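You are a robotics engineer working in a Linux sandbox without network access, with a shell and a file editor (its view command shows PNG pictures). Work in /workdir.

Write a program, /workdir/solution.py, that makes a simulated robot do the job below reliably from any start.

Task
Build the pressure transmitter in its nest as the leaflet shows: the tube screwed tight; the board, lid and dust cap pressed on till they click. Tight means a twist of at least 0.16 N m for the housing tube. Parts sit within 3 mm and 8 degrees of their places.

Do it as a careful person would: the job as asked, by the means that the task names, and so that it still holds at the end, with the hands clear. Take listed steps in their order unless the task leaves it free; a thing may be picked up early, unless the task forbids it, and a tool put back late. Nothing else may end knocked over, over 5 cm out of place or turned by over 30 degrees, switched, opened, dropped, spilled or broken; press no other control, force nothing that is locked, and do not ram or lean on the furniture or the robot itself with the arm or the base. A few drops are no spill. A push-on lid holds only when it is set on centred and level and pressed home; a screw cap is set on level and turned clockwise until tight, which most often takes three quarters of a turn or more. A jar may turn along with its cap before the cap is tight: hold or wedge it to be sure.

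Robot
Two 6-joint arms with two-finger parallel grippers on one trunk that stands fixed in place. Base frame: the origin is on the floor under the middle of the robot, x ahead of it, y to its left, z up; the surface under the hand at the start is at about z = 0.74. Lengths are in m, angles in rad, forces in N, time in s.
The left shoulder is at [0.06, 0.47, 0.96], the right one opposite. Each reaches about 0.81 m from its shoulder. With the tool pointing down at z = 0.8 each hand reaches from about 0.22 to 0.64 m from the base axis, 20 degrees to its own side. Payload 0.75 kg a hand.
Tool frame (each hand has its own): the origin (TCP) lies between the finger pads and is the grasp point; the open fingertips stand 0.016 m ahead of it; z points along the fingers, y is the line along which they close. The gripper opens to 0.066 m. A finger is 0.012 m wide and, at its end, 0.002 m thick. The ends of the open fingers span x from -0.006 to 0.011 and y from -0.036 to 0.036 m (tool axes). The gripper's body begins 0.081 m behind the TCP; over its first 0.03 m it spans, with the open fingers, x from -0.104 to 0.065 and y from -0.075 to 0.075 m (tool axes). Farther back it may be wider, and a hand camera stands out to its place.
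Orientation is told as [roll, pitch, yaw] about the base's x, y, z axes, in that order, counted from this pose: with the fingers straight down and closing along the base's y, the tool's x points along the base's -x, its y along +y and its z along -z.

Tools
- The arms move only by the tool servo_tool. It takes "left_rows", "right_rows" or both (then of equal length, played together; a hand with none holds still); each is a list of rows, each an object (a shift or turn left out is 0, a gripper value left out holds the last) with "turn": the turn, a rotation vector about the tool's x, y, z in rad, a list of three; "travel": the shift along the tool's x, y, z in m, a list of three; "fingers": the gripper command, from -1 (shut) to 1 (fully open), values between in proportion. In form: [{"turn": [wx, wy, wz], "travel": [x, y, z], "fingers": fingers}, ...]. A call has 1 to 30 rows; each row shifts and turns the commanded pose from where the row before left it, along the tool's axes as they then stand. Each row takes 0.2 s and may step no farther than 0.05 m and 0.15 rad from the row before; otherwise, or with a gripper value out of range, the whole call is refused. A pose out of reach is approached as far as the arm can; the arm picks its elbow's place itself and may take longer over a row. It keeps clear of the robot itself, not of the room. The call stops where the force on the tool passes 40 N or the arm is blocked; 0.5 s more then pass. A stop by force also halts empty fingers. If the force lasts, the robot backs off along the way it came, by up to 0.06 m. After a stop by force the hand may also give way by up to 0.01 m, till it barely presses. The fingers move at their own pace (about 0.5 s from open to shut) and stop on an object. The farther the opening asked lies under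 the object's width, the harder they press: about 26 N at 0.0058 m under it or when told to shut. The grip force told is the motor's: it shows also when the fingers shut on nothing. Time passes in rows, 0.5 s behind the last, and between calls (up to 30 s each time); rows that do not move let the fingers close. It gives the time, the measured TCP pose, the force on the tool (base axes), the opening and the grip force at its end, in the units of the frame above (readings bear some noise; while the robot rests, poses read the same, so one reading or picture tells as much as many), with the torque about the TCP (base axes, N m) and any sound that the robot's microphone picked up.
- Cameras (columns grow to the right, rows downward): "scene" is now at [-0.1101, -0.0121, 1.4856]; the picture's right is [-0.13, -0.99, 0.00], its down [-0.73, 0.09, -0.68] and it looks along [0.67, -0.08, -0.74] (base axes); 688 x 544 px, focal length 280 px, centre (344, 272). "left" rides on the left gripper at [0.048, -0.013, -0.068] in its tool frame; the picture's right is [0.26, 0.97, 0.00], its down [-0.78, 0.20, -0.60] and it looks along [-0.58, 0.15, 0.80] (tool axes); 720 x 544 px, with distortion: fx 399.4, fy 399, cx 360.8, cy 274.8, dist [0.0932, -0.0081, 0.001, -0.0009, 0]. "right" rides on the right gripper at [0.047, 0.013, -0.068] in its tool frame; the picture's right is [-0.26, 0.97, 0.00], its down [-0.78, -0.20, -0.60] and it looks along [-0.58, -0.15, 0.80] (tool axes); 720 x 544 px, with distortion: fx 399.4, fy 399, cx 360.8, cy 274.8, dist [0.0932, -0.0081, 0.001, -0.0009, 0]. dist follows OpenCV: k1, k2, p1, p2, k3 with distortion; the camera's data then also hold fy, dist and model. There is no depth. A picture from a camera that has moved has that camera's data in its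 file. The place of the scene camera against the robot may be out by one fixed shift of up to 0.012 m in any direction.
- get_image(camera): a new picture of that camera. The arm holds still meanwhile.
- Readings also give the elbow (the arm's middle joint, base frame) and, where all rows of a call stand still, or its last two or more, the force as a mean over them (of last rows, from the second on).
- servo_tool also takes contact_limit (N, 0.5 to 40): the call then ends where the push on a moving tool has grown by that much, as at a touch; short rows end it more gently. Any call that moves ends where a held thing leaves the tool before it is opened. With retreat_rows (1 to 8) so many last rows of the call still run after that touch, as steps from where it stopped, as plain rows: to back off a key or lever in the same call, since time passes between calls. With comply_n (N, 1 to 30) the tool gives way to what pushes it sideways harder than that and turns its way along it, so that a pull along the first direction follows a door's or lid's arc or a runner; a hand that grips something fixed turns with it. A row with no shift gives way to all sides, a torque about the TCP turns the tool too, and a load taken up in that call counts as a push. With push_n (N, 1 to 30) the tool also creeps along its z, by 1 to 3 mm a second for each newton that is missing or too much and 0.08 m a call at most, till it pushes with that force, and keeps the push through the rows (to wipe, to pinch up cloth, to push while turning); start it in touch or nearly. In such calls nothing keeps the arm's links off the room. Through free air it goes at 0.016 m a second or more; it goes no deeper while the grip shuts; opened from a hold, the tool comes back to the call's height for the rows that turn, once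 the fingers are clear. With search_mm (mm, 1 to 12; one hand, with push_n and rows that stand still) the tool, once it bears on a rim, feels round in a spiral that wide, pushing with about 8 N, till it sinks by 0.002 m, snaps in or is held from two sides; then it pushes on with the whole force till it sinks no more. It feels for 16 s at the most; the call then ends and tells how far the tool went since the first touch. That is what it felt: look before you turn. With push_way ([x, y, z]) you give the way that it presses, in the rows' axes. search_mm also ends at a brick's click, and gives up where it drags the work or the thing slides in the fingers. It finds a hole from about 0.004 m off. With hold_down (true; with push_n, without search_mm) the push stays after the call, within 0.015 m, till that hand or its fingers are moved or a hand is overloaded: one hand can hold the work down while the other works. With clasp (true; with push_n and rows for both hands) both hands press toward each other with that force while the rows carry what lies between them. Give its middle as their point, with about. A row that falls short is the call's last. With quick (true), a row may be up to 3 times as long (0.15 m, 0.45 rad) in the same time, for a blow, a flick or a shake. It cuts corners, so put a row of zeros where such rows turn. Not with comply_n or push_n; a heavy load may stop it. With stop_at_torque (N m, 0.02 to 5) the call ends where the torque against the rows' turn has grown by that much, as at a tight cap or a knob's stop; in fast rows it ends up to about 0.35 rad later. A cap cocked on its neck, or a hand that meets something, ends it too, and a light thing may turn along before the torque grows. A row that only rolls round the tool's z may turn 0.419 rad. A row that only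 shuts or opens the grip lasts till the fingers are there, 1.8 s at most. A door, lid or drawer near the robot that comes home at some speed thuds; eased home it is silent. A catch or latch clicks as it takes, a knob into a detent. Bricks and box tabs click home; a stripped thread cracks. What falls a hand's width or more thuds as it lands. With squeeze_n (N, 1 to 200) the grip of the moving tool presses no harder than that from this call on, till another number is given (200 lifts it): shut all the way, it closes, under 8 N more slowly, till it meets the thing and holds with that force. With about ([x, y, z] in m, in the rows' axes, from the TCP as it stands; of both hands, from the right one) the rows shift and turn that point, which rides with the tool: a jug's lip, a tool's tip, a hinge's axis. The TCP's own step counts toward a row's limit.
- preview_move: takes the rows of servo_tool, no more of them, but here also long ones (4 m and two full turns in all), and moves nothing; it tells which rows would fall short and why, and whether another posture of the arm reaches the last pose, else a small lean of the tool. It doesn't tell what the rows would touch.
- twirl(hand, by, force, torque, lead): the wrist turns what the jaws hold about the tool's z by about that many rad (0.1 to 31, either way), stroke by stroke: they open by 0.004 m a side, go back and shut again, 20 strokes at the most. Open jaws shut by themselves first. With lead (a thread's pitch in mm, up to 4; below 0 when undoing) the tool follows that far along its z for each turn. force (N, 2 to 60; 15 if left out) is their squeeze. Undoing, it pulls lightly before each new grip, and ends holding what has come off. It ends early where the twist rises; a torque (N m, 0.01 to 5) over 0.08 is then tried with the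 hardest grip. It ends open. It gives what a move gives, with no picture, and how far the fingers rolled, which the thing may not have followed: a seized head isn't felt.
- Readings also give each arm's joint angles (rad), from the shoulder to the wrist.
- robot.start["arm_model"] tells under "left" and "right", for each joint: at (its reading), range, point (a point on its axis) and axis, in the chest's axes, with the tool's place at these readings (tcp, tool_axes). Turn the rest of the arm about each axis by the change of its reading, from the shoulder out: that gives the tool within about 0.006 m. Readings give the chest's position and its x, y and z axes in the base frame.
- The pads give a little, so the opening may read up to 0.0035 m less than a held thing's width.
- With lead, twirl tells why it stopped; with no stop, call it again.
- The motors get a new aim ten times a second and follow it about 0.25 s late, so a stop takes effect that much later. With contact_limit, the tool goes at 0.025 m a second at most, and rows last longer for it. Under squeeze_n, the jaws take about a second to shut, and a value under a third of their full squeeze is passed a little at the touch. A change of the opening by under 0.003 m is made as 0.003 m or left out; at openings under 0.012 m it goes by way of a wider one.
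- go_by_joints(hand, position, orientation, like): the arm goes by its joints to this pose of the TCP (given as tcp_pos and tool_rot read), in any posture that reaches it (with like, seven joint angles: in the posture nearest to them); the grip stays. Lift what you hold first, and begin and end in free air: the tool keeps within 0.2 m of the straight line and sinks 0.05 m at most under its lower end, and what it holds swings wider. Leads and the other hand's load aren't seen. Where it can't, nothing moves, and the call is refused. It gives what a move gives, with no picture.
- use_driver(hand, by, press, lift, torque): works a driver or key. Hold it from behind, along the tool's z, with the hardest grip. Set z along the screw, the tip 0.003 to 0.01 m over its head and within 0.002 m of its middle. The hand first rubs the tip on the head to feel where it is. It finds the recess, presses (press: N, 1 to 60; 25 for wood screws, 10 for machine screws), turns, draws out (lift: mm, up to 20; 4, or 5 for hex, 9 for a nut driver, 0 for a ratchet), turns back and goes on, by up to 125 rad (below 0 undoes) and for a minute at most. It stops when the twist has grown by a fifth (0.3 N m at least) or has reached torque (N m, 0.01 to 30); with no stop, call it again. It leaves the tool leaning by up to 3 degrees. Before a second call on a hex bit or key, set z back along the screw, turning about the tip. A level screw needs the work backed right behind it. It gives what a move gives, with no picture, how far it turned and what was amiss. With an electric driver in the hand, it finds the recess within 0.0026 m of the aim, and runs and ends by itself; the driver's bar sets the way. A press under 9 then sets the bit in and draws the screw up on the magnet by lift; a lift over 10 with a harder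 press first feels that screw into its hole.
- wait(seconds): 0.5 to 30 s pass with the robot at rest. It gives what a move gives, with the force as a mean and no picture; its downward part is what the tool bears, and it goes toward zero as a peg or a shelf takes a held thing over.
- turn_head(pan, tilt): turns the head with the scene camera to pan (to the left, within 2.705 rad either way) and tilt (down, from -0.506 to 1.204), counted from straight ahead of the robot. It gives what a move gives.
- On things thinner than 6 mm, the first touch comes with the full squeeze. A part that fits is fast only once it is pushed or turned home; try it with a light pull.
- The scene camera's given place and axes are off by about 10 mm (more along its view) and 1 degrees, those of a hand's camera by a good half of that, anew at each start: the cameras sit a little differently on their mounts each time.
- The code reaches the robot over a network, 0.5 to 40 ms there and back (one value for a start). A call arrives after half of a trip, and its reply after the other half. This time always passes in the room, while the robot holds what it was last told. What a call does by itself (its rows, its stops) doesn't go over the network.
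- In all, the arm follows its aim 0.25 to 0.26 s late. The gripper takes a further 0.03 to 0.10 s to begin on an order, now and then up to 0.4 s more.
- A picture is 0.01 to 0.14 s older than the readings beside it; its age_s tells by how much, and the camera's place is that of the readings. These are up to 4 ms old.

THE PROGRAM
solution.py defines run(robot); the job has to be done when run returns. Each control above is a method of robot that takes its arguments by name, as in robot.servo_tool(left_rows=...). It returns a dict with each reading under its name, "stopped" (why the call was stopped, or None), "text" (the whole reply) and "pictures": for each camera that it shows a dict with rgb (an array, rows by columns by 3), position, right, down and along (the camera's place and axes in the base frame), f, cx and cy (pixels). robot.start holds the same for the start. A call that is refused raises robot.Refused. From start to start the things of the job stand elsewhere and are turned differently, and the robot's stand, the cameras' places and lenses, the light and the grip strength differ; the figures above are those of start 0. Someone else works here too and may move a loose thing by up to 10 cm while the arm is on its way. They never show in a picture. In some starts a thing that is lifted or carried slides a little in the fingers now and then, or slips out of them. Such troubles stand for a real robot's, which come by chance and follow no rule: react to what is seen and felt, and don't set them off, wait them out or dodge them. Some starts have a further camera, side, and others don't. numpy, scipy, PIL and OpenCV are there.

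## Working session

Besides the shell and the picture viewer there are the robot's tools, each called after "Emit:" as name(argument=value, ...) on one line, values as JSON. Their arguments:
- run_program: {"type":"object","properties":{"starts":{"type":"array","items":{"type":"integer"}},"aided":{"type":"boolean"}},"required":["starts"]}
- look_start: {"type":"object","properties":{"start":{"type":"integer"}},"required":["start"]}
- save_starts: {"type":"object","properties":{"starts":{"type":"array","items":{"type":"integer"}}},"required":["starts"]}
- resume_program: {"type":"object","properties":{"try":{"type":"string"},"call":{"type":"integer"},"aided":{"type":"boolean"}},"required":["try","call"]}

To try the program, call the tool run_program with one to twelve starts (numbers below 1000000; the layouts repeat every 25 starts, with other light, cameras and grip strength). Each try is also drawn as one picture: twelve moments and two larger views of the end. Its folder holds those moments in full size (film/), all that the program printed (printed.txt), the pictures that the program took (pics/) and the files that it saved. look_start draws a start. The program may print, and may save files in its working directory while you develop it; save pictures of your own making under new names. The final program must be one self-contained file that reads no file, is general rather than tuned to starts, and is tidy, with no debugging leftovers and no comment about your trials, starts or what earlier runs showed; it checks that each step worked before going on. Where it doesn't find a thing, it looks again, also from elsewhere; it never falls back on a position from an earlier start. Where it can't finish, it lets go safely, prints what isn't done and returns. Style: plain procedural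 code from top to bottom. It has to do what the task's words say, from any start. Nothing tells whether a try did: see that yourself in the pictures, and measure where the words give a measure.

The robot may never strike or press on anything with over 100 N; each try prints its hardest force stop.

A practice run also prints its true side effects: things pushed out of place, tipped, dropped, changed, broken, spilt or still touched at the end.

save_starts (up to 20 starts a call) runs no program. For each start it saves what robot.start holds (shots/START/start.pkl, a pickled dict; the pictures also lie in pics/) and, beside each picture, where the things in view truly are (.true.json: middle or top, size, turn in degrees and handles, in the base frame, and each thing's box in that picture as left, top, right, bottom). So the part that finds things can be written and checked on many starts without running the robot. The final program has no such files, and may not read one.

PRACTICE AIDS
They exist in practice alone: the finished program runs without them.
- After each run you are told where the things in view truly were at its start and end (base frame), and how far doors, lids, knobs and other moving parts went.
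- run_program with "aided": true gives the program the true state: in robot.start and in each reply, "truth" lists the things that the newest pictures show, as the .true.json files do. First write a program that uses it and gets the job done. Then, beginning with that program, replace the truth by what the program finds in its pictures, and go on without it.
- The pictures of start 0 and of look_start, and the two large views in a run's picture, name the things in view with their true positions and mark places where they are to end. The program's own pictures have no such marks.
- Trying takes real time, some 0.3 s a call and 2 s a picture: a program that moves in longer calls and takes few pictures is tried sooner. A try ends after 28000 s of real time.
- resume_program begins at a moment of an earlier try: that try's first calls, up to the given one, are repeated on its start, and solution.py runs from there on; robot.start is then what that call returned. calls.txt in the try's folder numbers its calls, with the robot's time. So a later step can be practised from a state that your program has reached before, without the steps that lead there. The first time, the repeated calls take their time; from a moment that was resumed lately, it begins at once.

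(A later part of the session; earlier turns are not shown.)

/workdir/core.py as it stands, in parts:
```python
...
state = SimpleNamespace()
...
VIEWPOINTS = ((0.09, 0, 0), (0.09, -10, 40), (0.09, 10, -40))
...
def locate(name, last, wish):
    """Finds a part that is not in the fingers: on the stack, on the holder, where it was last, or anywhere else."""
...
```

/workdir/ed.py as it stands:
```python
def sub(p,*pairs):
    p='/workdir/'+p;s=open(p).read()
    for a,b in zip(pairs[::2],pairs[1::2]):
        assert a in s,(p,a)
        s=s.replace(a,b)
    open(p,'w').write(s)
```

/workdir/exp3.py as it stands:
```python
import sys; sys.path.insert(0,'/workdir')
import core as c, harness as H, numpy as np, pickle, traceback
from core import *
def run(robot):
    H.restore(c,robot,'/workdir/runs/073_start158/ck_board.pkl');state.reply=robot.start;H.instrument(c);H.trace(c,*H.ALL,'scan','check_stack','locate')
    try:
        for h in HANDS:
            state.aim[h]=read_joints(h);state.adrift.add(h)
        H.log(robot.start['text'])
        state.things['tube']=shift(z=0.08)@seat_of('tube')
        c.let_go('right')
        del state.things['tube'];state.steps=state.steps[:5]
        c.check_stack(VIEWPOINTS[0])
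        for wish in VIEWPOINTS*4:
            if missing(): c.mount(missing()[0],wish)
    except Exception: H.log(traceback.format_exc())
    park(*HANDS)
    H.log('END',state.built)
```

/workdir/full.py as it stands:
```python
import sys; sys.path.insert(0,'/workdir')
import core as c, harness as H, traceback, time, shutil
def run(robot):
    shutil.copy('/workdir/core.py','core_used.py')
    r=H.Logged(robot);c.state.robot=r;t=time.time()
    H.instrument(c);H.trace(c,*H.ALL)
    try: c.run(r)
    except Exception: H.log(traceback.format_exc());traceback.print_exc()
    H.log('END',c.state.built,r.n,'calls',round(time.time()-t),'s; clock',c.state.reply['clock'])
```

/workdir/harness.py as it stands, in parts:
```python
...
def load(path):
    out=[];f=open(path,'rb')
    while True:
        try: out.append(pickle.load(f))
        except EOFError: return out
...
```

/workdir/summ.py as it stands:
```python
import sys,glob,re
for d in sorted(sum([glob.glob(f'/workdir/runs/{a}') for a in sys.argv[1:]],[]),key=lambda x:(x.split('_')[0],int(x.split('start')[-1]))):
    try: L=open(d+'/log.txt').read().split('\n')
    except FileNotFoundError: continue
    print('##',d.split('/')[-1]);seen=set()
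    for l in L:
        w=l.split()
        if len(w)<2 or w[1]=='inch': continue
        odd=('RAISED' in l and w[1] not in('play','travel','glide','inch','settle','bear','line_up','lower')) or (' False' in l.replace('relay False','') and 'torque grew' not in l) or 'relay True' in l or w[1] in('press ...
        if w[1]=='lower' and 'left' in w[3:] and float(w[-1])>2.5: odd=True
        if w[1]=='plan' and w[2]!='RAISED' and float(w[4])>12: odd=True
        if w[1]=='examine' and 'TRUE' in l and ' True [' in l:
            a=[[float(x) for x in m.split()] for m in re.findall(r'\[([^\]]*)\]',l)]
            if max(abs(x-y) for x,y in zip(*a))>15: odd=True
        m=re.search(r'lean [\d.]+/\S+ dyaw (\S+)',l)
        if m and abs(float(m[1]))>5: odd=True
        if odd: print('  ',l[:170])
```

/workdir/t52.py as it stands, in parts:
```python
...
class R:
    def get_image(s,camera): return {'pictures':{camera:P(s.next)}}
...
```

```bash
cd /workdir && grep -v -E '^[0-9]+ (inch|settle|bear|scan)' runs/076_start158/log.txt | tail -n +22 | cut -c1-200 | head -40; tail -5 runs/076_start158/log.txt
```

```text
stopped in row 22 (right hand): the held thing left the tool; the commanded pose is now the measured one
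586 STACK NOT WHOLE
586 inspect  False loaded carrier rel [0.  0.  0.1 0.  0.  0. ] sup 0.16 
590 examine   loaded carrier False 
595 examine   loaded carrier True [281.44 171.62 749.73] lean 112 
595 find   loaded carrier True [281.44 171.62 749.73] lean 112 
595 locate   
599 inspect  False cell rel [ 0.1 -0.   0.2  0.   0.   0. ] sup 0.85 
603 examine   cell False 
608 examine   cell False 
612 examine   cell False 
618 examine   cell True [533.8   25.85 752.94] lean 90 
618 find   cell True [533.8   25.85 752.94] lean 90 
618 locate   
622 inspect  True gasket rel [-0.3 -0.3 -0.   4.4 -3.6  0. ] sup 1.00 TRUE [449   0 797] yaw -62.0 tilt 0
622 locate   
622 note_built   gasket
== checkpoint gasket after call 622
622 check_stack   
629 examine   cell False [533.8   25.85 752.94] lean 90 
634 examine   cell False 
638 examine   cell False 
644 examine   cell True [532.56  26.53 752.88] lean 90 
644 find   cell True [532.56  26.53 752.88] lean 90 
644 plan   cell cost 16.93 left relay False q [-0.9   1.01  1.1   0.77  0.66  1.42] [-0.62  0.95  1.15 -1.12  1.01  1.85] w26 skew 0.00
647 resight   cell False [532.56  26.53 752.88] lean 90 
647 pick left RAISED Lost() w61.7
649 empty left  
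651 examine   cell True [563.69  33.18 752.79] lean 90 
651 locate   
651 fasten  False cell
654 plan   cell cost 14.49 left relay False q [-0.73  0.97  1.16  0.11  0.34  0.28] [-0.62  0.96  1.16 -1.13  1.01 -1.27] w26 skew 0.00
657 resight   cell False [563.69  33.18 752.79] lean 90 
657 pick left RAISED Lost() w61.7
659 empty left  
661 examine   cell False 
666 examine   cell False 
670 examine   cell False 
676 examine   cell False 
678 examine   cell False 
939 settle left True 3 calls [-0.5  0.1 -1.6  1.8  3.9 -1. ]
943 roll_clear  True 
946 examine   cell True [621.77   9.7  752.98] lean 90 
946 locate   
END ['port', 'gasket']
```

View /workdir/runs/076_start158/film.png

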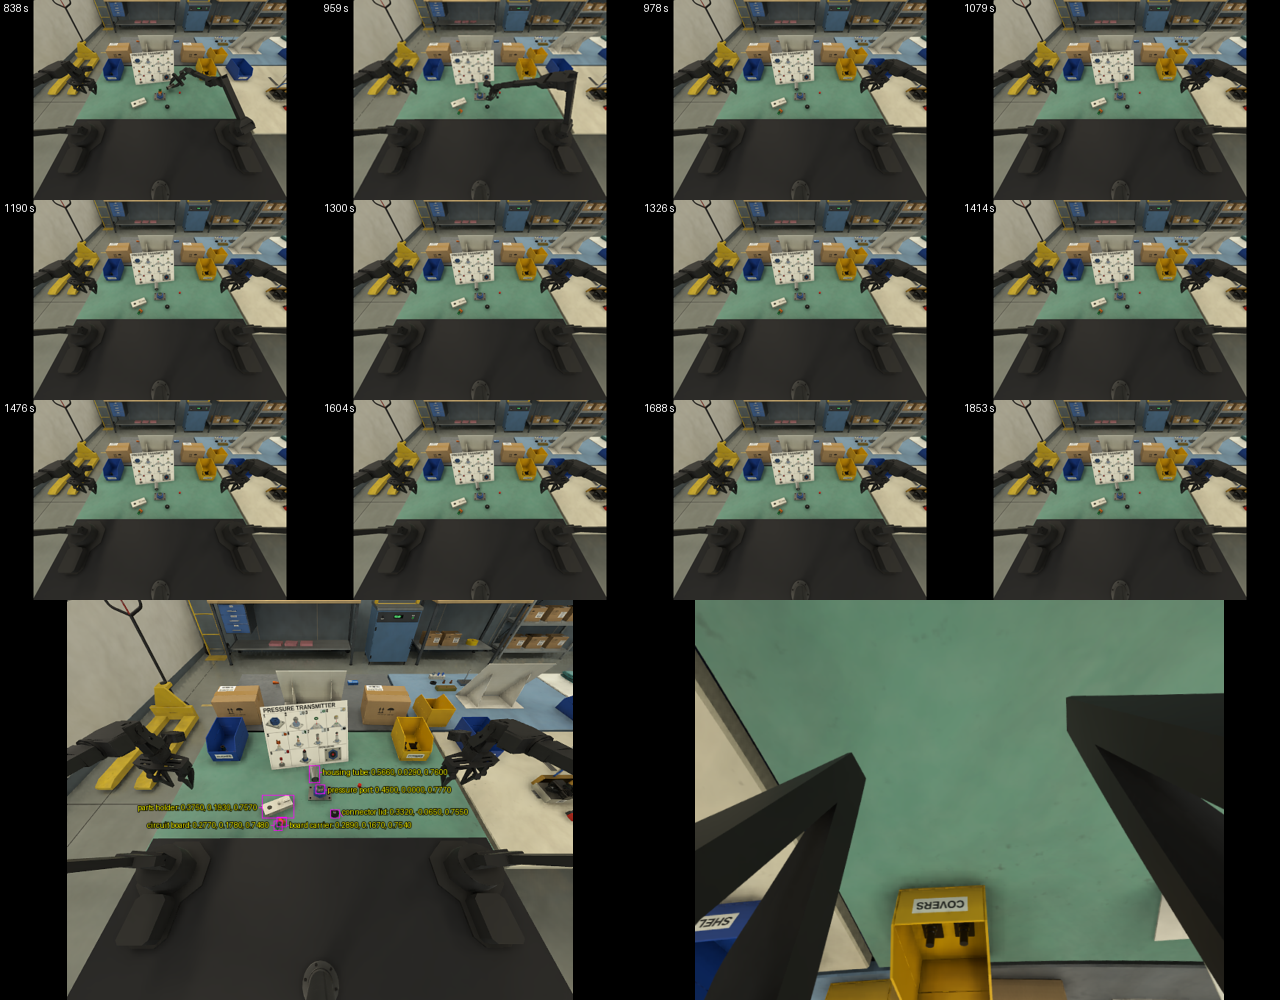

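```bash
cd /workdir && cat > solution.py <<'E'
import pickle
def run(robot):
    print(robot.start['text'])
    out=[]
    for cam in ('right','scene'):
        r=robot.get_image(camera=cam);out.append(r)
        t=r['truth'];print([x for x in (t['things'] if isinstance(t,dict) else t) if 'tube' in x['name'] or 'board' in x['name']])
    pickle.dump(out,open('out.pkl','wb'))
E
ls runs/071_start158 runs/071_start158/pics | head -30; sed -n 530,554p runs/071_start158/calls.txt | cut -c1-300
```

```text
runs/071_start158:
calls.txt
film
film.png
pics
printed.txt
solution.py

runs/071_start158/pics:
000_left.json
000_left.png
000_right.json
000_right.png
000_scene.json
000_scene.png
005_scene.json
005_scene.png
007_left.json
007_left.png
009_left.json
009_left.png
012_left.json
012_left.png
014_left.json
014_left.png
017_left.json
017_left.png
019_left.json
019_left.png
022_left.json
530 806.8 s get_image
531 810.1 s servo_tool
532 814.9 s servo_tool
533 814.9 s get_image
534 816.8 s servo_tool
535 816.8 s get_image
536 818.1 s servo_tool
537 819.0 s servo_tool
538 820.0 s servo_tool
539 820.9 s servo_tool
540 821.8 s servo_tool
541 822.7 s servo_tool
542 823.6 s servo_tool
543 824.8 s servo_tool
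544 825.7 s servo_tool
545 826.8 s servo_tool
546 827.7 s servo_tool
547 828.8 s servo_tool
548 830.9 s servo_tool
549 831.9 s servo_tool
550 832.8 s servo_tool
551 833.9 s servo_tool
552 835.3 s servo_tool
553 837.6 s servo_tool
554 843.4 s servo_tool
```

Emit:
resume_program(try="071_start158", call=553, aided=true)

```text
start 158: the program ran to its end; ended at 838 s after 2 calls; force stops 0; side effects: tx tube is still touched; picture: runs/077_start158/film.png
truly, at the start (base frame, m): pressure port middle [0.251, 0.208, 0.764], turned 75.0 degrees; measuring cell middle [0.341, 0.02, 0.747], turned 51.0 degrees; board carrier middle [0.339, 0.33, 0.752], turned -67.0 degrees; circuit board middle [0.394, 0.153, 0.781], turned -64.0 degrees; housing tube middle [0.541, -0.104, 0.761], turned -55.0 degrees; connector lid middle [0.534, 0.01, 0.754], turned -133.0 degrees; dust cap middle [0.497, -0.198, 0.748], turned -172.0 degrees; parts holder middle [0.374, 0.194, 0.757], turned -64.0 degrees; brass bush middle [0.725, 0.478, 0.755], turned 180.0 degrees; transmitter leaflet middle [0.738, 0.064, 0.873], turned -81.0 degrees; brass bush middle [0.726, 0.52, 0.755], turned 180.0 degrees
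truly, at the end (base frame, m): pressure port middle [0.45, -0.001, 0.777], turned -90.0 degrees; board carrier middle [0.451, -0.001, 0.819], turned -86.0 degrees; circuit board middle [0.451, -0.001, 0.836], turned -86.0 degrees; housing tube middle [0.54, -0.104, 0.79], turned -74.0 degrees; connector lid middle [0.332, -0.065, 0.755], turned -163.0 degrees; dust cap middle [0.497, -0.198, 0.748], turned -172.0 degrees; transmitter leaflet middle [0.738, 0.064, 0.873], turned -81.0 degrees; parts holder middle [0.375, 0.193, 0.757], turned -64.0 degrees
clock: 837.6
left_tcp_pos: [0.2938, 0.4594, 1.0003]
left_tool_rot: [0.045, 0.029, -0.164]
left_wrist_force: [1.2, -0.3, -0.5]
left_torque: [0.01, -0.04, 0.01]
left_opening: 0.0657
left_gripper_force: 0.1
left_joint angles: [0.086, -0.375, 0.0, 2.152, -0.047, 1.393, -0.072]
left_elbow: [0.0062, 0.4748, 1.2608]
right_tcp_pos: [0.5515, -0.1171, 0.8003]
right_tool_rot: [0.386, 0.627, -0.752]
right_wrist_force: [15.7, 6.7, -8.3]
right_torque: [0.07, -0.13, -0.18]
right_opening: 0.039
right_gripper_force: 33.3
right_joint angles: [0.407, 1.03, 0.0, 0.929, 0.787, 1.157, 0.965]
right_elbow: [0.324, -0.3559, 1.0629]
right joints allow a turn about the tool's z of: [2.094, -4.014]
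chest position: [-0.0002, -0.0, 0.9601]
chest axes: [[1.0, 0.0, 0.0], [0.0, 1.0, 0.0], [0.0, 0.0, 1.0]]
head pan, tilt: [0.0, 0.951]
[{'name': 'board carrier', 'centre': [0.451, -0.001, 0.819], 'size': [0.033, 0.033, 0.025], 'yaw': -86.0, 'tilt': 0, 'foot_top_z': [0.806, 0.831]}, {'name': 'circuit board', 'centre': [0.451, -0.001, 0.836], 'size': [0.024, 0.002, 0.038], 'yaw': -86.0, 'tilt': 0, 'foot_top_z': [0.817, 0.855]}, {'name': 'housing tube', 'centre': [0.54, -0.104, 0.79], 'size': [0.042, 0.042, 0.08], 'yaw': -74.0, 'tilt': 91, 'foot_top_z': [0.768, 0.812]}]
[{'name': 'board carrier', 'centre': [0.451, -0.001, 0.819], 'size': [0.033, 0.033, 0.025], 'yaw': -86.0, 'tilt': 0, 'foot_top_z': [0.806, 0.831]}, {'name': 'circuit board', 'centre': [0.451, -0.001, 0.836], 'size': [0.024, 0.002, 0.038], 'yaw': -86.0, 'tilt': 0, 'foot_top_z': [0.817, 0.855]}, {'name': 'housing tube', 'centre': [0.54, -0.104, 0.79], 'size': [0.042, 0.042, 0.08], 'yaw': -74.0, 'tilt': 91, 'foot_top_z': [0.768, 0.812]}]
```

```bash
cd /workdir && ls runs/077_start158/pics; python3 - <<'E'
import pickle,cv2,numpy as np
o=pickle.load(open('runs/077_start158/out.pkl','rb'))
a=o[0]['pictures']['right']['rgb'][...,::-1]
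b=cv2.imread('runs/071_start158/pics/535_right.png')
cv2.imwrite('v/a.png',np.hstack([b[::-1,::-1],a[::-1,::-1]]))
E
grep -n -E 'tube' runs/073_start158/log.txt | cut -c1-220 | head -20
```

```text
604_right.json
604_right.png
605_scene.json
605_scene.png
6:60 examine   tube True [ 539.78 -113.64  759.18] lean 91 
438:582 plan   tube cost 17.08 right relay False q [0.4  1.09 0.92 0.76 1.16 0.96] [ 1.12  0.84  1.3  -1.17  0.93  1.86] w40 skew 0.00
439:585 resight   tube True [ 539.56 -114.05  759.24] lean 91 
440:587 resight   tube True [ 539.47 -113.96  758.98] lean 91 
505:657 inspect  True tube rel [-0.3 -0.3  4.5 -2.9  4.9  0. ] sup 0.90 
561:751 screw_tube  True 
562:757 inspect  True tube rel [ 0.3 -0.2  0.2 -4.3 -0.1  0. ] sup 0.87 
563:757 fasten  True tube
564:757 note_built   tube
565:== checkpoint tube after call 757
691:END ['port', 'gasket', 'cell', 'carrier', 'board', 'tube', 'lid', 'cap'] 926 calls 1353 s; clock 1374.9
```

View /workdir/v/a.png

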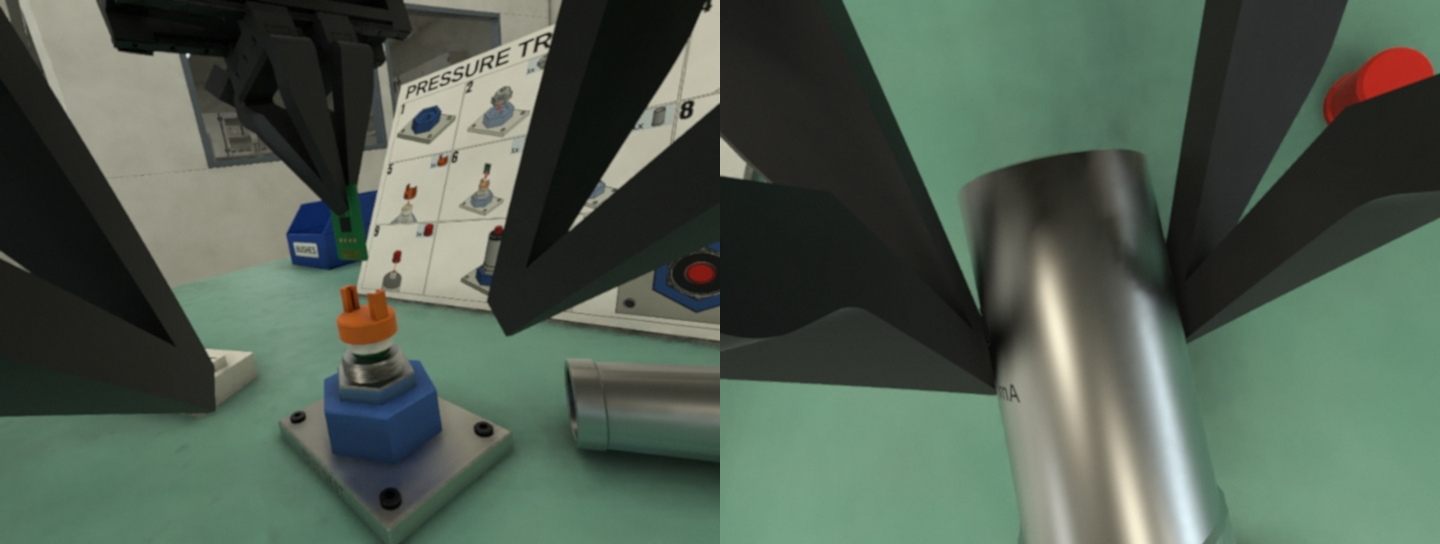

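```bash
cd /workdir && python3 - <<'E'
from ed import sub
sub('exp3.py',"        del state.things['tube'];state.steps=state.steps[:5]\n","        c.locate('tube',state.things['tube'],VIEWPOINTS[0])\n")
E
cp exp3.py solution.py
```

```text
(no output)
```

Emit:
resume_program(try="071_start158", call=554, aided=true)

```text
start 158: the program ran to its end; ended at 2039 s after 744 calls; force stops 0; side effects: none; picture: runs/078_start158/film.png
truly, at the start (base frame, m): pressure port middle [0.251, 0.208, 0.764], turned 75.0 degrees; measuring cell middle [0.341, 0.02, 0.747], turned 51.0 degrees; board carrier middle [0.339, 0.33, 0.752], turned -67.0 degrees; circuit board middle [0.394, 0.153, 0.781], turned -64.0 degrees; housing tube middle [0.541, -0.104, 0.761], turned -55.0 degrees; connector lid middle [0.534, 0.01, 0.754], turned -133.0 degrees; dust cap middle [0.497, -0.198, 0.748], turned -172.0 degrees; parts holder middle [0.374, 0.194, 0.757], turned -64.0 degrees; brass bush middle [0.725, 0.478, 0.755], turned 180.0 degrees; transmitter leaflet middle [0.738, 0.064, 0.873], turned -81.0 degrees; brass bush middle [0.726, 0.52, 0.755], turned 180.0 degrees
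truly, at the end (base frame, m): pressure port middle [0.45, 0.0, 0.777], turned -92.0 degrees; housing tube middle [0.45, 0.0, 0.825], turned 41.0 degrees; connector lid middle [0.45, 0.0, 0.873], turned -164.0 degrees; dust cap middle [0.45, 0.0, 0.883], turned -123.0 degrees; parts holder middle [0.375, 0.193, 0.757], turned -64.0 degrees
```

```bash
cd /workdir && grep -v -E '^[0-9]+ (inch|settle|bear|scan|gauge|resight|locate|lower|watch|line_up|pick|set_down|insert)' runs/078_start158/log.txt | tail -n +22 | cut -c1-200 | head -70
```

```text
stopped in row 22 (right hand): the held thing left the tool; the commanded pose is now the measured one
586 inspect  False tube rel [-0.5  0.1  4.6  0.   0.   0. ] sup 0.35 TRUE [ 437 -251  760] yaw 45.0 tilt 91
590 examine   tube False TRUE [ 437 -251  760] yaw 45.0 tilt 91
595 examine   tube True [ 433.93 -258.73  758.87] lean 90 TRUE [ 437 -251  760] yaw 45.0 tilt 91
595 find   tube True [ 433.93 -258.73  758.87] lean 90 TRUE [ 437 -251  760] yaw 45.0 tilt 91
599 STACK NOT WHOLE
599 inspect  False loaded carrier rel [0.1 0.1 0.1 0.  0.  0. ] sup 0.17 
603 examine   loaded carrier False 
608 examine   loaded carrier True [239.69 114.91 749.62] lean 112 
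608 find   loaded carrier True [239.69 114.91 749.62] lean 112 
612 inspect  False cell rel [-0.   0.   0.2  0.   0.   0. ] sup 0.74 TRUE [353  26 747] yaw 126.0 tilt 180
616 examine   cell False TRUE [353  26 747] yaw 126.0 tilt 180
621 examine   cell True [352.61  20.63 746.17] lean 180 TRUE [353  26 747] yaw 126.0 tilt 180
621 find   cell True [352.61  20.63 746.17] lean 180 TRUE [353  26 747] yaw 126.0 tilt 180
625 inspect  True gasket rel [ 0.3  0.2 -0.   0.5 -4.7  0. ] sup 0.98 TRUE [450  -1 797] yaw -61.0 tilt 0
625 note_built   gasket
== checkpoint gasket after call 625
625 check_stack   
632 examine   cap False [ 493.83 -206.7   747.47] lean 0 TRUE [ 414 -269  748] yaw -171.0 tilt 0
637 examine   cap True [ 409.9  -277.09  747.94] lean 0 TRUE [ 414 -269  748] yaw -171.0 tilt 0
637 find   cap True [ 409.9  -277.09  747.94] lean 0 TRUE [ 414 -269  748] yaw -171.0 tilt 0
637 plan   cell cost 39.53 left relay True q [-0.99  0.9   1.14  0.    1.1   0.05] [-0.52  0.68  1.59  0.    0.88  0.  ] w26 skew 0.00
656 set_fingers left True -> 24.9 33.1N
669 examine   cell True [461.14 239.29 746.16] lean 180 TRUE [459 246 747] yaw 159.0 tilt 180
669 fasten  False cell
672 plan   cell cost 34.49 left relay True q [-0.19  0.89  1.44 -0.82  1.28  2.35] [-0.83  0.85  1.47  0.75  1.21  0.85] w26 skew 0.00
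692 set_fingers left True -> 24.8 33.3N
709 examine   cell True [460.23 239.61 752.48] lean 90 TRUE [458 246 753] yaw 151.0 tilt 90
709 fasten  False cell
712 plan   cell cost 10.90 left relay False q [-0.25  0.81  1.51 -0.68  1.12 -0.9 ] [-0.63  0.96  1.14 -1.12  1.    1.85] w26 skew 0.00
758 set_fingers left True -> 24.8 33.3N
808 inspect  True cell rel [ 0.1  0.2  0.2 -1.7  1.  -0. ] sup 1.00 TRUE [450  -1 807] yaw -7.0 tilt 0
808 fasten  True cell
808 note_built   cell
== checkpoint cell after call 808
813 plan   loaded carrier cost 22.13 left relay True q [-1.01  0.6   1.76 -0.13  0.89 -0.77] [-0.94  0.92  1.1  -0.12  1.2  -0.89] w32 skew 0.00
831 set_fingers left True -> 31.5 33.3N
848 examine   loaded carrier True [328.34  29.54 749.49] lean 112 
848 fasten  False loaded carrier
851 plan   loaded carrier cost 16.23 right relay True q [ 1.3   0.95  1.3  -1.03  0.93  1.97] [0.74 1.   1.09 0.12 1.66 0.18] w32 skew 0.00
870 set_fingers right True -> 31.5 32.9N
890 examine   loaded carrier True [ 360.16 -163.97  764.33] lean 0 
890 fasten  False loaded carrier
893 plan   loaded carrier cost 1.57 right relay False q [ 0.75  0.53  1.93  0.22  0.51 -0.71] [ 0.87  0.91  0.92 -0.02  1.1   0.07] w32 skew 0.00
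907 set_fingers right True -> 31.5 32.7N
952 inspect  True loaded carrier rel [-0.4  0.1 -0.1 -6.1  2.5 -2. ] sup 0.80 
952 fasten  True loaded carrier
952 note_built   loaded carrier
== checkpoint loaded carrier after call 952
957 plan   tube cost 18.10 right relay False q [0.35 0.83 1.36 0.3  1.35 1.12] [ 1.19  1.04  1.02 -1.24  1.29  1.99] w40 skew 0.00
983 set_fingers right True -> 39.4 33.0N
1045 inspect  True tube rel [-0.2  0.1  4.4 -3.4  3.7  0. ] sup 0.87 TRUE [450   0 830] yaw 35.0 tilt 0
1054 set_fingers right True -> 39.2 32.5N
1063 set_fingers right True -> 39.0 32.7N
1069 set_fingers right True -> 39.0 32.9N
1077 set_fingers right True -> 39.0 32.9N
1084 set_fingers right True -> 38.9 32.4N
1092 set_fingers right True -> 38.9 33.1N
1099 set_fingers right True -> 38.9 33.2N
1106 set_fingers right True -> 39.0 32.5N
1113 set_fingers right True -> 39.0 32.3N
1121 set_fingers right True -> 38.9 32.8N
1128 set_fingers right True -> 39.0 33.2N
1136 set_fingers right True -> 39.0 33.0N
1137 play right False stopped in row 19 (right hand): the torque grew by the amount asked; the commanded pose is now the measured one
1138 is_tight right True 
1141 screw_tube  True 
1147 inspect  True tube rel [ 0.2 -0.1  0.1 -3.  -3.   0. ] sup 0.86 TRUE [450   0 825] yaw 41.0 tilt 0
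1147 fasten  True tube
1147 note_built   tube
```

```bash
cd /workdir && cp full.py solution.py && cp core.py core_079.py
```

```text
(no output)
```

Emit:
run_program(starts=[161,162,163,164,165,166,167,168,169,170,171,172])

```text
start 161: the program ran to its end; ended at 1215 s after 747 calls; force stops 0; side effects: none; picture: runs/079_start161/film.png
truly, at the start (base frame, m): pressure port middle [0.565, 0.261, 0.766], turned 16.0 degrees; sealing gasket middle [0.351, 0.114, 0.772], turned -72.0 degrees; measuring cell middle [0.442, 0.204, 0.747], turned 30.0 degrees; board carrier middle [0.529, 0.104, 0.752], turned 68.0 degrees; circuit board middle [0.362, 0.081, 0.781], turned -72.0 degrees; housing tube middle [0.368, -0.139, 0.761], turned 114.0 degrees; connector lid middle [0.39, -0.034, 0.754], turned -28.0 degrees; dust cap middle [0.578, -0.101, 0.748], turned 148.0 degrees; parts holder middle [0.348, 0.124, 0.757], turned -72.0 degrees
truly, at the end (base frame, m): pressure port middle [0.45, 0.05, 0.777], turned -31.0 degrees; housing tube middle [0.45, 0.05, 0.825], turned -160.0 degrees; connector lid middle [0.45, 0.05, 0.873], turned -7.0 degrees; dust cap middle [0.45, 0.05, 0.883], turned 156.0 degrees; parts holder middle [0.348, 0.123, 0.757], turned -72.0 degrees
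The transmitter is built.

start 162: the program ran to its end; ended at 1102 s after 684 calls; force stops 0; side effects: none; picture: runs/079_start162/film.png
truly, at the start (base frame, m): pressure port middle [0.417, 0.297, 0.766], turned -45.0 degrees; sealing gasket middle [0.317, 0.133, 0.772], turned -64.0 degrees; measuring cell middle [0.483, 0.113, 0.747], turned 26.0 degrees; board carrier middle [0.421, -0.19, 0.752], turned -162.0 degrees; circuit board middle [0.332, 0.101, 0.781], turned -64.0 degrees; housing tube middle [0.666, -0.276, 0.761], turned 104.0 degrees; connector lid middle [0.58, -0.286, 0.754], turned -162.0 degrees; dust cap middle [0.42, -0.354, 0.748], turned 93.0 degrees; parts holder middle [0.312, 0.142, 0.757], turned -64.0 degrees
truly, at the end (base frame, m): pressure port middle [0.45, -0.05, 0.777], turned 148.0 degrees; housing tube middle [0.45, -0.05, 0.825], turned 179.0 degrees; connector lid middle [0.45, -0.05, 0.873], turned -133.0 degrees; dust cap middle [0.45, -0.05, 0.883], turned 152.0 degrees; parts holder middle [0.312, 0.142, 0.757], turned -64.0 degrees
The transmitter is built.

start 163: the program ran to its end; ended at 1042 s after 676 calls; force stops 0; side effects: none; picture: runs/079_start163/film.png
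truly, at the start (base frame, m): pressure port middle [0.463, -0.098, 0.766], turned 123.0 degrees; sealing gasket middle [0.512, 0.231, 0.772], turned -113.0 degrees; measuring cell middle [0.543, 0.109, 0.747], turned -1.0 degrees; board carrier middle [0.422, 0.131, 0.752], turned 180.0 degrees; circuit board middle [0.498, 0.199, 0.781], turned -113.0 degrees; housing tube middle [0.372, -0.063, 0.761], turned 108.0 degrees; connector lid middle [0.588, -0.16, 0.754], turned 118.0 degrees; dust cap middle [0.592, -0.021, 0.748], turned -72.0 degrees; parts holder middle [0.516, 0.24, 0.757], turned -113.0 degrees
truly, at the end (base frame, m): pressure port middle [0.45, 0.0, 0.777], turned 148.0 degrees; housing tube middle [0.45, 0.0, 0.825], turned -176.0 degrees; connector lid middle [0.45, 0.0, 0.873], turned 102.0 degrees; dust cap middle [0.45, 0.0, 0.883], turned -71.0 degrees; parts holder middle [0.516, 0.24, 0.757], turned -113.0 degrees
The transmitter is built.

start 164: the program ran to its end; ended at 1221 s after 753 calls; force stops 0; side effects: none; picture: runs/079_start164/film.png
truly, at the start (base frame, m): pressure port middle [0.397, 0.067, 0.766], turned -92.0 degrees; sealing gasket middle [0.372, 0.184, 0.772], turned -99.0 degrees; measuring cell middle [0.452, -0.026, 0.747], turned -76.0 degrees; board carrier middle [0.611, -0.027, 0.752], turned 113.0 degrees; circuit board middle [0.367, 0.149, 0.781], turned -99.0 degrees; housing tube middle [0.621, 0.072, 0.761], turned -22.0 degrees; connector lid middle [0.374, -0.143, 0.754], turned -95.0 degrees; dust cap middle [0.506, 0.178, 0.748], turned -68.0 degrees; parts holder middle [0.374, 0.194, 0.757], turned -99.0 degrees
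truly, at the end (base frame, m): pressure port middle [0.5, 0.05, 0.777], turned -91.0 degrees; housing tube middle [0.5, 0.05, 0.825], turned 104.0 degrees; connector lid middle [0.5, 0.05, 0.873], turned -79.0 degrees; dust cap middle [0.5, 0.05, 0.883], turned -90.0 degrees; parts holder middle [0.375, 0.193, 0.757], turned -98.0 degrees
The transmitter is built.

start 165: the program ran to its end; ended at 1116 s after 713 calls; force stops 0; side effects: none; picture: runs/079_start165/film.png
truly, at the start (base frame, m): pressure port middle [0.489, 0.321, 0.766], turned 135.0 degrees; measuring cell middle [0.518, 0.108, 0.747], turned -119.0 degrees; board carrier middle [0.516, -0.117, 0.752], turned 88.0 degrees; circuit board middle [0.367, 0.164, 0.781], turned -88.0 degrees; housing tube middle [0.411, -0.29, 0.761], turned 136.0 degrees; connector lid middle [0.494, 0.183, 0.754], turned 149.0 degrees; dust cap middle [0.432, -0.18, 0.748], turned -2.0 degrees; parts holder middle [0.365, 0.209, 0.757], turned -88.0 degrees; transmitter leaflet middle [0.747, -0.052, 0.873], turned -84.0 degrees; brass bush middle [0.725, 0.479, 0.755], turned -180.0 degrees; brass bush middle [0.726, 0.521, 0.755], turned -180.0 degrees; brass bush middle [0.725, 0.56, 0.755], turned -180.0 degrees
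truly, at the end (base frame, m): pressure port middle [0.45, 0.0, 0.777], turned 89.0 degrees; housing tube middle [0.45, 0.0, 0.825], turned -72.0 degrees; connector lid middle [0.45, 0.0, 0.873], turned 135.0 degrees; dust cap middle [0.45, 0.0, 0.883], turned 0.0 degrees; parts holder middle [0.367, 0.209, 0.757], turned -87.0 degrees
The transmitter is built.

start 166: the program ran to its end; ended at 1022 s after 620 calls; force stops 0; side effects: none; picture: runs/079_start166/film.png
truly, at the start (base frame, m): pressure port middle [0.571, -0.173, 0.766], turned -157.0 degrees; sealing gasket middle [0.354, 0.075, 0.772], turned -83.0 degrees; measuring cell middle [0.57, 0.122, 0.747], turned 149.0 degrees; board carrier middle [0.454, 0.102, 0.752], turned -54.0 degrees; circuit board middle [0.359, 0.04, 0.781], turned -83.0 degrees; housing tube middle [0.606, -0.301, 0.761], turned 165.0 degrees; connector lid middle [0.356, -0.185, 0.754], turned -57.0 degrees; dust cap middle [0.344, -0.066, 0.748], turned -40.0 degrees; parts holder middle [0.353, 0.085, 0.757], turned -83.0 degrees; transmitter leaflet middle [0.749, -0.009, 0.873], turned -97.0 degrees
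truly, at the end (base frame, m): pressure port middle [0.45, -0.1, 0.777], turned -32.0 degrees; housing tube middle [0.45, -0.1, 0.825], turned -73.0 degrees; connector lid middle [0.45, -0.1, 0.873], turned -57.0 degrees; dust cap middle [0.45, -0.1, 0.883], turned -57.0 degrees; parts holder middle [0.353, 0.085, 0.757], turned -83.0 degrees
The transmitter is built.

start 167: the program ran to its end; ended at 1182 s after 728 calls; force stops 0; side effects: none; picture: runs/079_start167/film.png
truly, at the start (base frame, m): pressure port middle [0.361, 0.093, 0.766], turned 148.0 degrees; sealing gasket middle [0.436, 0.138, 0.772], turned -90.0 degrees; measuring cell middle [0.351, -0.153, 0.747], turned -167.0 degrees; board carrier middle [0.371, 0.018, 0.752], turned -91.0 degrees; circuit board middle [0.436, 0.103, 0.781], turned -90.0 degrees; housing tube middle [0.508, -0.144, 0.761], turned -146.0 degrees; connector lid middle [0.467, -0.243, 0.754], turned 19.0 degrees; dust cap middle [0.53, -0.042, 0.748], turned 138.0 degrees; parts holder middle [0.436, 0.148, 0.757], turned -90.0 degrees; transmitter leaflet middle [0.704, -0.1, 0.873], turned -91.0 degrees
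truly, at the end (base frame, m): pressure port middle [0.45, -0.05, 0.777], turned 28.0 degrees; housing tube middle [0.45, -0.05, 0.825], turned 0.0 degrees; connector lid middle [0.45, -0.05, 0.873], turned 34.0 degrees; dust cap middle [0.45, -0.05, 0.883], turned 121.0 degrees; parts holder middle [0.436, 0.149, 0.757], turned -90.0 degrees
The transmitter is built.

start 168: the program ran to its end; ended at 1186 s after 768 calls; force stops 0; side effects: none; picture: runs/079_start168/film.png
truly, at the start (base frame, m): pressure port middle [0.358, 0.097, 0.766], turned -75.0 degrees; sealing gasket middle [0.575, 0.107, 0.772], turned -83.0 degrees; measuring cell middle [0.489, -0.234, 0.747], turned 164.0 degrees; board carrier middle [0.482, 0.163, 0.752], turned 139.0 degrees; circuit board middle [0.58, 0.072, 0.781], turned -83.0 degrees; housing tube middle [0.554, -0.027, 0.761], turned 24.0 degrees; connector lid middle [0.502, -0.167, 0.754], turned -40.0 degrees; dust cap middle [0.568, -0.111, 0.748], turned 100.0 degrees; parts holder middle [0.574, 0.117, 0.757], turned -83.0 degrees
truly, at the end (base frame, m): pressure port middle [0.45, -0.05, 0.777], turned -32.0 degrees; housing tube middle [0.45, -0.05, 0.825], turned 159.0 degrees; connector lid middle [0.45, -0.05, 0.873], turned -21.0 degrees; dust cap middle [0.45, -0.05, 0.883], turned 119.0 degrees
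The transmitter is built.

start 169: the program ran to its end; ended at 1290 s after 765 calls; force stops 0; side effects: none; picture: runs/079_start169/film.png
truly, at the start (base frame, m): pressure port middle [0.316, 0.06, 0.766], turned -44.0 degrees; sealing gasket middle [0.462, -0.007, 0.772], turned -68.0 degrees; measuring cell middle [0.605, 0.105, 0.747], turned 4.0 degrees; board carrier middle [0.566, 0.015, 0.752], turned 113.0 degrees; circuit board middle [0.475, -0.04, 0.781], turned -68.0 degrees; housing tube middle [0.531, -0.298, 0.76], turned 5.0 degrees; connector lid middle [0.362, -0.141, 0.754], turned 60.0 degrees; dust cap middle [0.45, -0.513, 0.748], turned -92.0 degrees; parts holder middle [0.458, 0.002, 0.757], turned -68.0 degrees; transmitter leaflet middle [0.739, -0.265, 0.873], turned -95.0 degrees
truly, at the end (base frame, m): pressure port middle [0.5, -0.2, 0.777], turned -32.0 degrees; housing tube middle [0.5, -0.2, 0.825], turned 108.0 degrees; connector lid middle [0.5, -0.2, 0.873], turned 57.0 degrees; dust cap middle [0.5, -0.2, 0.883], turned -69.0 degrees
The transmitter is built.

start 170: the program ran to its end; ended at 1257 s after 833 calls; force stops 0; side effects: none; picture: runs/079_start170/film.png
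truly, at the start (base frame, m): pressure port middle [0.485, 0.198, 0.76], turned 79.0 degrees; sealing gasket middle [0.575, 0.212, 0.772], turned -63.0 degrees; measuring cell middle [0.556, -0.085, 0.747], turned 99.0 degrees; board carrier middle [0.492, 0.098, 0.752], turned 154.0 degrees; circuit board middle [0.59, 0.18, 0.781], turned -63.0 degrees; housing tube middle [0.39, -0.008, 0.761], turned -146.0 degrees; connector lid middle [0.485, -0.12, 0.754], turned -60.0 degrees; dust cap middle [0.465, -0.178, 0.748], turned -88.0 degrees; parts holder middle [0.57, 0.221, 0.757], turned -63.0 degrees
truly, at the end (base frame, m): pressure port middle [0.5, 0.0, 0.777], turned -91.0 degrees; housing tube middle [0.5, 0.0, 0.825], turned -175.0 degrees; connector lid middle [0.5, 0.0, 0.873], turned -61.0 degrees; dust cap middle [0.5, 0.0, 0.883], turned -84.0 degrees; parts holder middle [0.571, 0.22, 0.757], turned -63.0 degrees
The transmitter is built.

start 171: the program ran to its end; ended at 1223 s after 803 calls; force stops 0; side effects: none; picture: runs/079_start171/film.png
truly, at the start (base frame, m): pressure port middle [0.321, 0.218, 0.766], turned -114.0 degrees; sealing gasket middle [0.517, 0.221, 0.772], turned -57.0 degrees; measuring cell middle [0.571, -0.019, 0.747], turned 156.0 degrees; board carrier middle [0.518, 0.082, 0.752], turned 136.0 degrees; circuit board middle [0.536, 0.191, 0.781], turned -57.0 degrees; housing tube middle [0.489, -0.079, 0.761], turned -8.0 degrees; connector lid middle [0.32, -0.253, 0.754], turned -174.0 degrees; dust cap middle [0.446, -0.285, 0.748], turned 28.0 degrees; parts holder middle [0.511, 0.229, 0.757], turned -57.0 degrees
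truly, at the end (base frame, m): pressure port middle [0.45, 0.0, 0.777], turned -151.0 degrees; housing tube middle [0.45, 0.0, 0.825], turned 117.0 degrees; connector lid middle [0.45, 0.0, 0.873], turned 142.0 degrees; dust cap middle [0.45, 0.0, 0.883], turned 44.0 degrees; parts holder middle [0.513, 0.229, 0.757], turned -56.0 degrees
The transmitter is built.

start 172: the program ran to its end; ended at 1153 s after 726 calls; force stops 0; side effects: none; picture: runs/079_start172/film.png
truly, at the start (base frame, m): pressure port middle [0.577, 0.299, 0.766], turned 153.0 degrees; sealing gasket middle [0.553, 0.162, 0.772], turned -68.0 degrees; measuring cell middle [0.39, -0.039, 0.747], turned -137.0 degrees; board carrier middle [0.29, 0.142, 0.752], turned 20.0 degrees; circuit board middle [0.566, 0.129, 0.781], turned -68.0 degrees; housing tube middle [0.634, -0.33, 0.761], turned 26.0 degrees; connector lid middle [0.452, -0.22, 0.754], turned -133.0 degrees; dust cap middle [0.59, 0.059, 0.748], turned 54.0 degrees; parts holder middle [0.55, 0.171, 0.757], turned -68.0 degrees; transmitter leaflet middle [0.776, 0.098, 0.873], turned -90.0 degrees
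truly, at the end (base frame, m): pressure port middle [0.5, 0.0, 0.777], turned -152.0 degrees; housing tube middle [0.5, 0.0, 0.825], turned -171.0 degrees; connector lid middle [0.5, 0.0, 0.873], turned -103.0 degrees; dust cap middle [0.5, 0.0, 0.883], turned 57.0 degrees
The transmitter is built.
```

```bash
cd /workdir; python3 summ.py '079*' | cut -c1-220; grep -c 'STACK NOT WHOLE' runs/079*/log.txt | tr '\n' ' '
```

```text
## 079_start161
   92 pick left RAISED Lost() w0.0
   98 fasten  False port
   101 plan   port cost 13.56 left relay True q [-0.17  0.68  1.93 -1.94  0.49  2.44] [-0.69  0.88  1.37  0.24  1.59  0.28] w47 skew 0.00
   139 fasten  False port
   204 examine   lid False [399.85 -32.65 754.09] lean 0 
   209 find   lid True [314.62 -84.82 753.97] lean 0 
   738 press_with_tips   
   END ['port', 'gasket', 'cell', 'carrier', 'board', 'tube', 'lid', 'cap'] 747 calls 1650 s; clock 1214.7
## 079_start162
   357 plan   tube cost 22.13 right relay True q [ 0.25  1.08  0.8   0.24  1.01 -1.69] [ 0.84  0.61  1.75 -0.42  0.89  1.1 ] w40 skew 0.00
   392 fasten  False tube
   675 press_with_tips   
   END ['port', 'gasket', 'cell', 'carrier', 'board', 'tube', 'lid', 'cap'] 684 calls 1635 s; clock 1101.7
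## 079_start163
   END ['port', 'gasket', 'cell', 'carrier', 'board', 'tube', 'lid', 'cap'] 676 calls 1564 s; clock 1041.9
## 079_start164
   65 plan   tube cost 22.43 left relay True q [-0.66  1.14  0.84  0.41  0.49  2.56] [-0.92  0.6   2.03  0.45  1.16  0.33] w40 skew 0.00
   283 plan   carrier cost 16.20 right relay False q [ 0.67  1.13  0.93 -0.02  0.25  0.02] [ 1.    1.    0.96 -0.87  0.68  1.26] w32 skew 0.00
   392 plan   tube cost 12.24 left relay False q [-0.14  0.39  2.56 -1.44  0.64 -0.33] [-0.52  0.86  1.27 -1.18  0.86  1.81] w40 skew 0.00
   647 lower left  8 calls left 2.8
   744 press_with_tips   
   END ['port', 'gasket', 'cell', 'carrier', 'board', 'tube', 'lid', 'cap'] 753 calls 1763 s; clock 1221.0
## 079_start165
   189 resight   cell False [520.47 110.99 746.18] lean 0 
   189 pick left RAISED Lost() w62.1
   193 fasten  False cell
   704 press_with_tips   
   END ['port', 'gasket', 'cell', 'carrier', 'board', 'tube', 'lid', 'cap'] 713 calls 1529 s; clock 1116.2
## 079_start166
   117 travel right False 
   117 travel right False 
   END ['port', 'gasket', 'cell', 'carrier', 'board', 'tube', 'lid', 'cap'] 620 calls 1531 s; clock 1021.7
## 079_start167
   66 plan   cap cost 3.76 right relay True q [ 0.77  0.97  1.06 -0.16  0.71  0.35] [ 1.06  0.62  1.8  -0.54  0.41  1.  ] w18 skew 0.00
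   402 plan   tube cost 14.02 right relay True q [ 0.72  0.98  1.01 -0.32  1.21  1.84] [ 0.78  0.46  2.06 -0.24  0.33  0.48] w40 skew 0.00
   444 fasten  False tube
   END ['port', 'gasket', 'cell', 'carrier', 'board', 'tube', 'lid', 'cap'] 728 calls 1774 s; clock 1181.5
## 079_start168
   66 plan   tube cost 20.49 right relay True q [ 0.77  1.14  0.76 -0.24  0.77 -2.67] [ 0.92  0.7   1.68 -0.55  1.05 -0.83] w40 skew 0.00
   759 press_with_tips   
   END ['port', 'gasket', 'cell', 'carrier', 'board', 'tube', 'lid', 'cap'] 768 calls 1657 s; clock 1185.7
## 079_start169
   179 plan   cell cost 3.45 left relay True q [-0.6   1.09  0.83  0.04  0.81 -0.09] [-1.01  0.76  1.5  -0.04  0.46  0.07] w26 skew 0.00
   221 fasten  False cell
   276 plan   carrier cost 5.51 left relay True q [-0.75  1.12  0.81  0.08  0.7  -0.15] [-1.02  0.76  1.56 -0.05  0.3   0.08] w32 skew 0.00
   312 fasten  False carrier
   424 plan   tube cost 17.95 right relay False q [ 0.17  0.67  1.68  0.74  0.66 -2.2 ] [ 0.92  0.91  1.33 -1.16  1.42 -0.91] w40 skew 0.00
   596 resight   lid False [ 365.34 -142.23  753.83] lean 0 
   596 pick right RAISED Lost() w65.9
   600 examine   lid False 
   605 find   lid True [ 266.24 -131.89  753.8 ] lean 0 
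   605 fasten  False lid
   660 lower right  8 calls left 3.5
   756 press_with_tips   
   END ['port', 'gasket', 'cell', 'carrier', 'board', 'tube', 'lid', 'cap'] 765 calls 1765 s; clock 1290.3
## 079_start170
   65 plan   port cost 23.02 left relay True q [-0.72  0.66  1.98  2.15  0.46 -2.57] [-0.53  0.97  1.19 -0.35  1.64 -0.44] w47 skew 0.00
   107 fasten  False port
   729 lower right  9 calls left 3.3
   824 press_with_tips   
   END ['port', 'gasket', 'cell', 'carrier', 'board', 'tube', 'lid', 'cap'] 833 calls 1762 s; clock 1257.5
## 079_start171
   378 plan   tube cost 14.69 right relay True q [ 0.76  1.05  0.84 -0.09  1.19  0.94] [ 0.74  0.63  1.68 -0.09  0.76  0.8 ] w40 skew 0.00
   402 set_down right RAISED Lost() w0.0
   408 fasten  False tube
   794 press_with_tips   
   END ['port', 'gasket', 'cell', 'loaded carrier', 'tube', 'lid', 'cap'] 803 calls 1706 s; clock 1223.4
## 079_start172
   335 plan   tube cost 11.18 right relay True q [ 0.23  1.03  0.89  0.05  1.02 -0.26] [ 0.81  0.49  1.98 -0.12  0.48  0.38] w40 skew 0.00
   382 fasten  False tube
   END ['port', 'gasket', 'cell', 'carrier', 'board', 'tube', 'lid', 'cap'] 726 calls 1658 s; clock 1152.6
runs/079_start161/log.txt:0 runs/079_start162/log.txt:0 runs/079_start163/log.txt:0 runs/079_start164/log.txt:0 runs/079_start165/log.txt:0 runs/079_start166/log.txt:0 runs/079_start167/log.txt:0 runs/079_start168/log.txt:0 runs/079_start169/log.txt:0 runs/079_start170/log.txt:0 runs/079_start171/log.txt:0 runs/079_start172/log.txt:0 
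```

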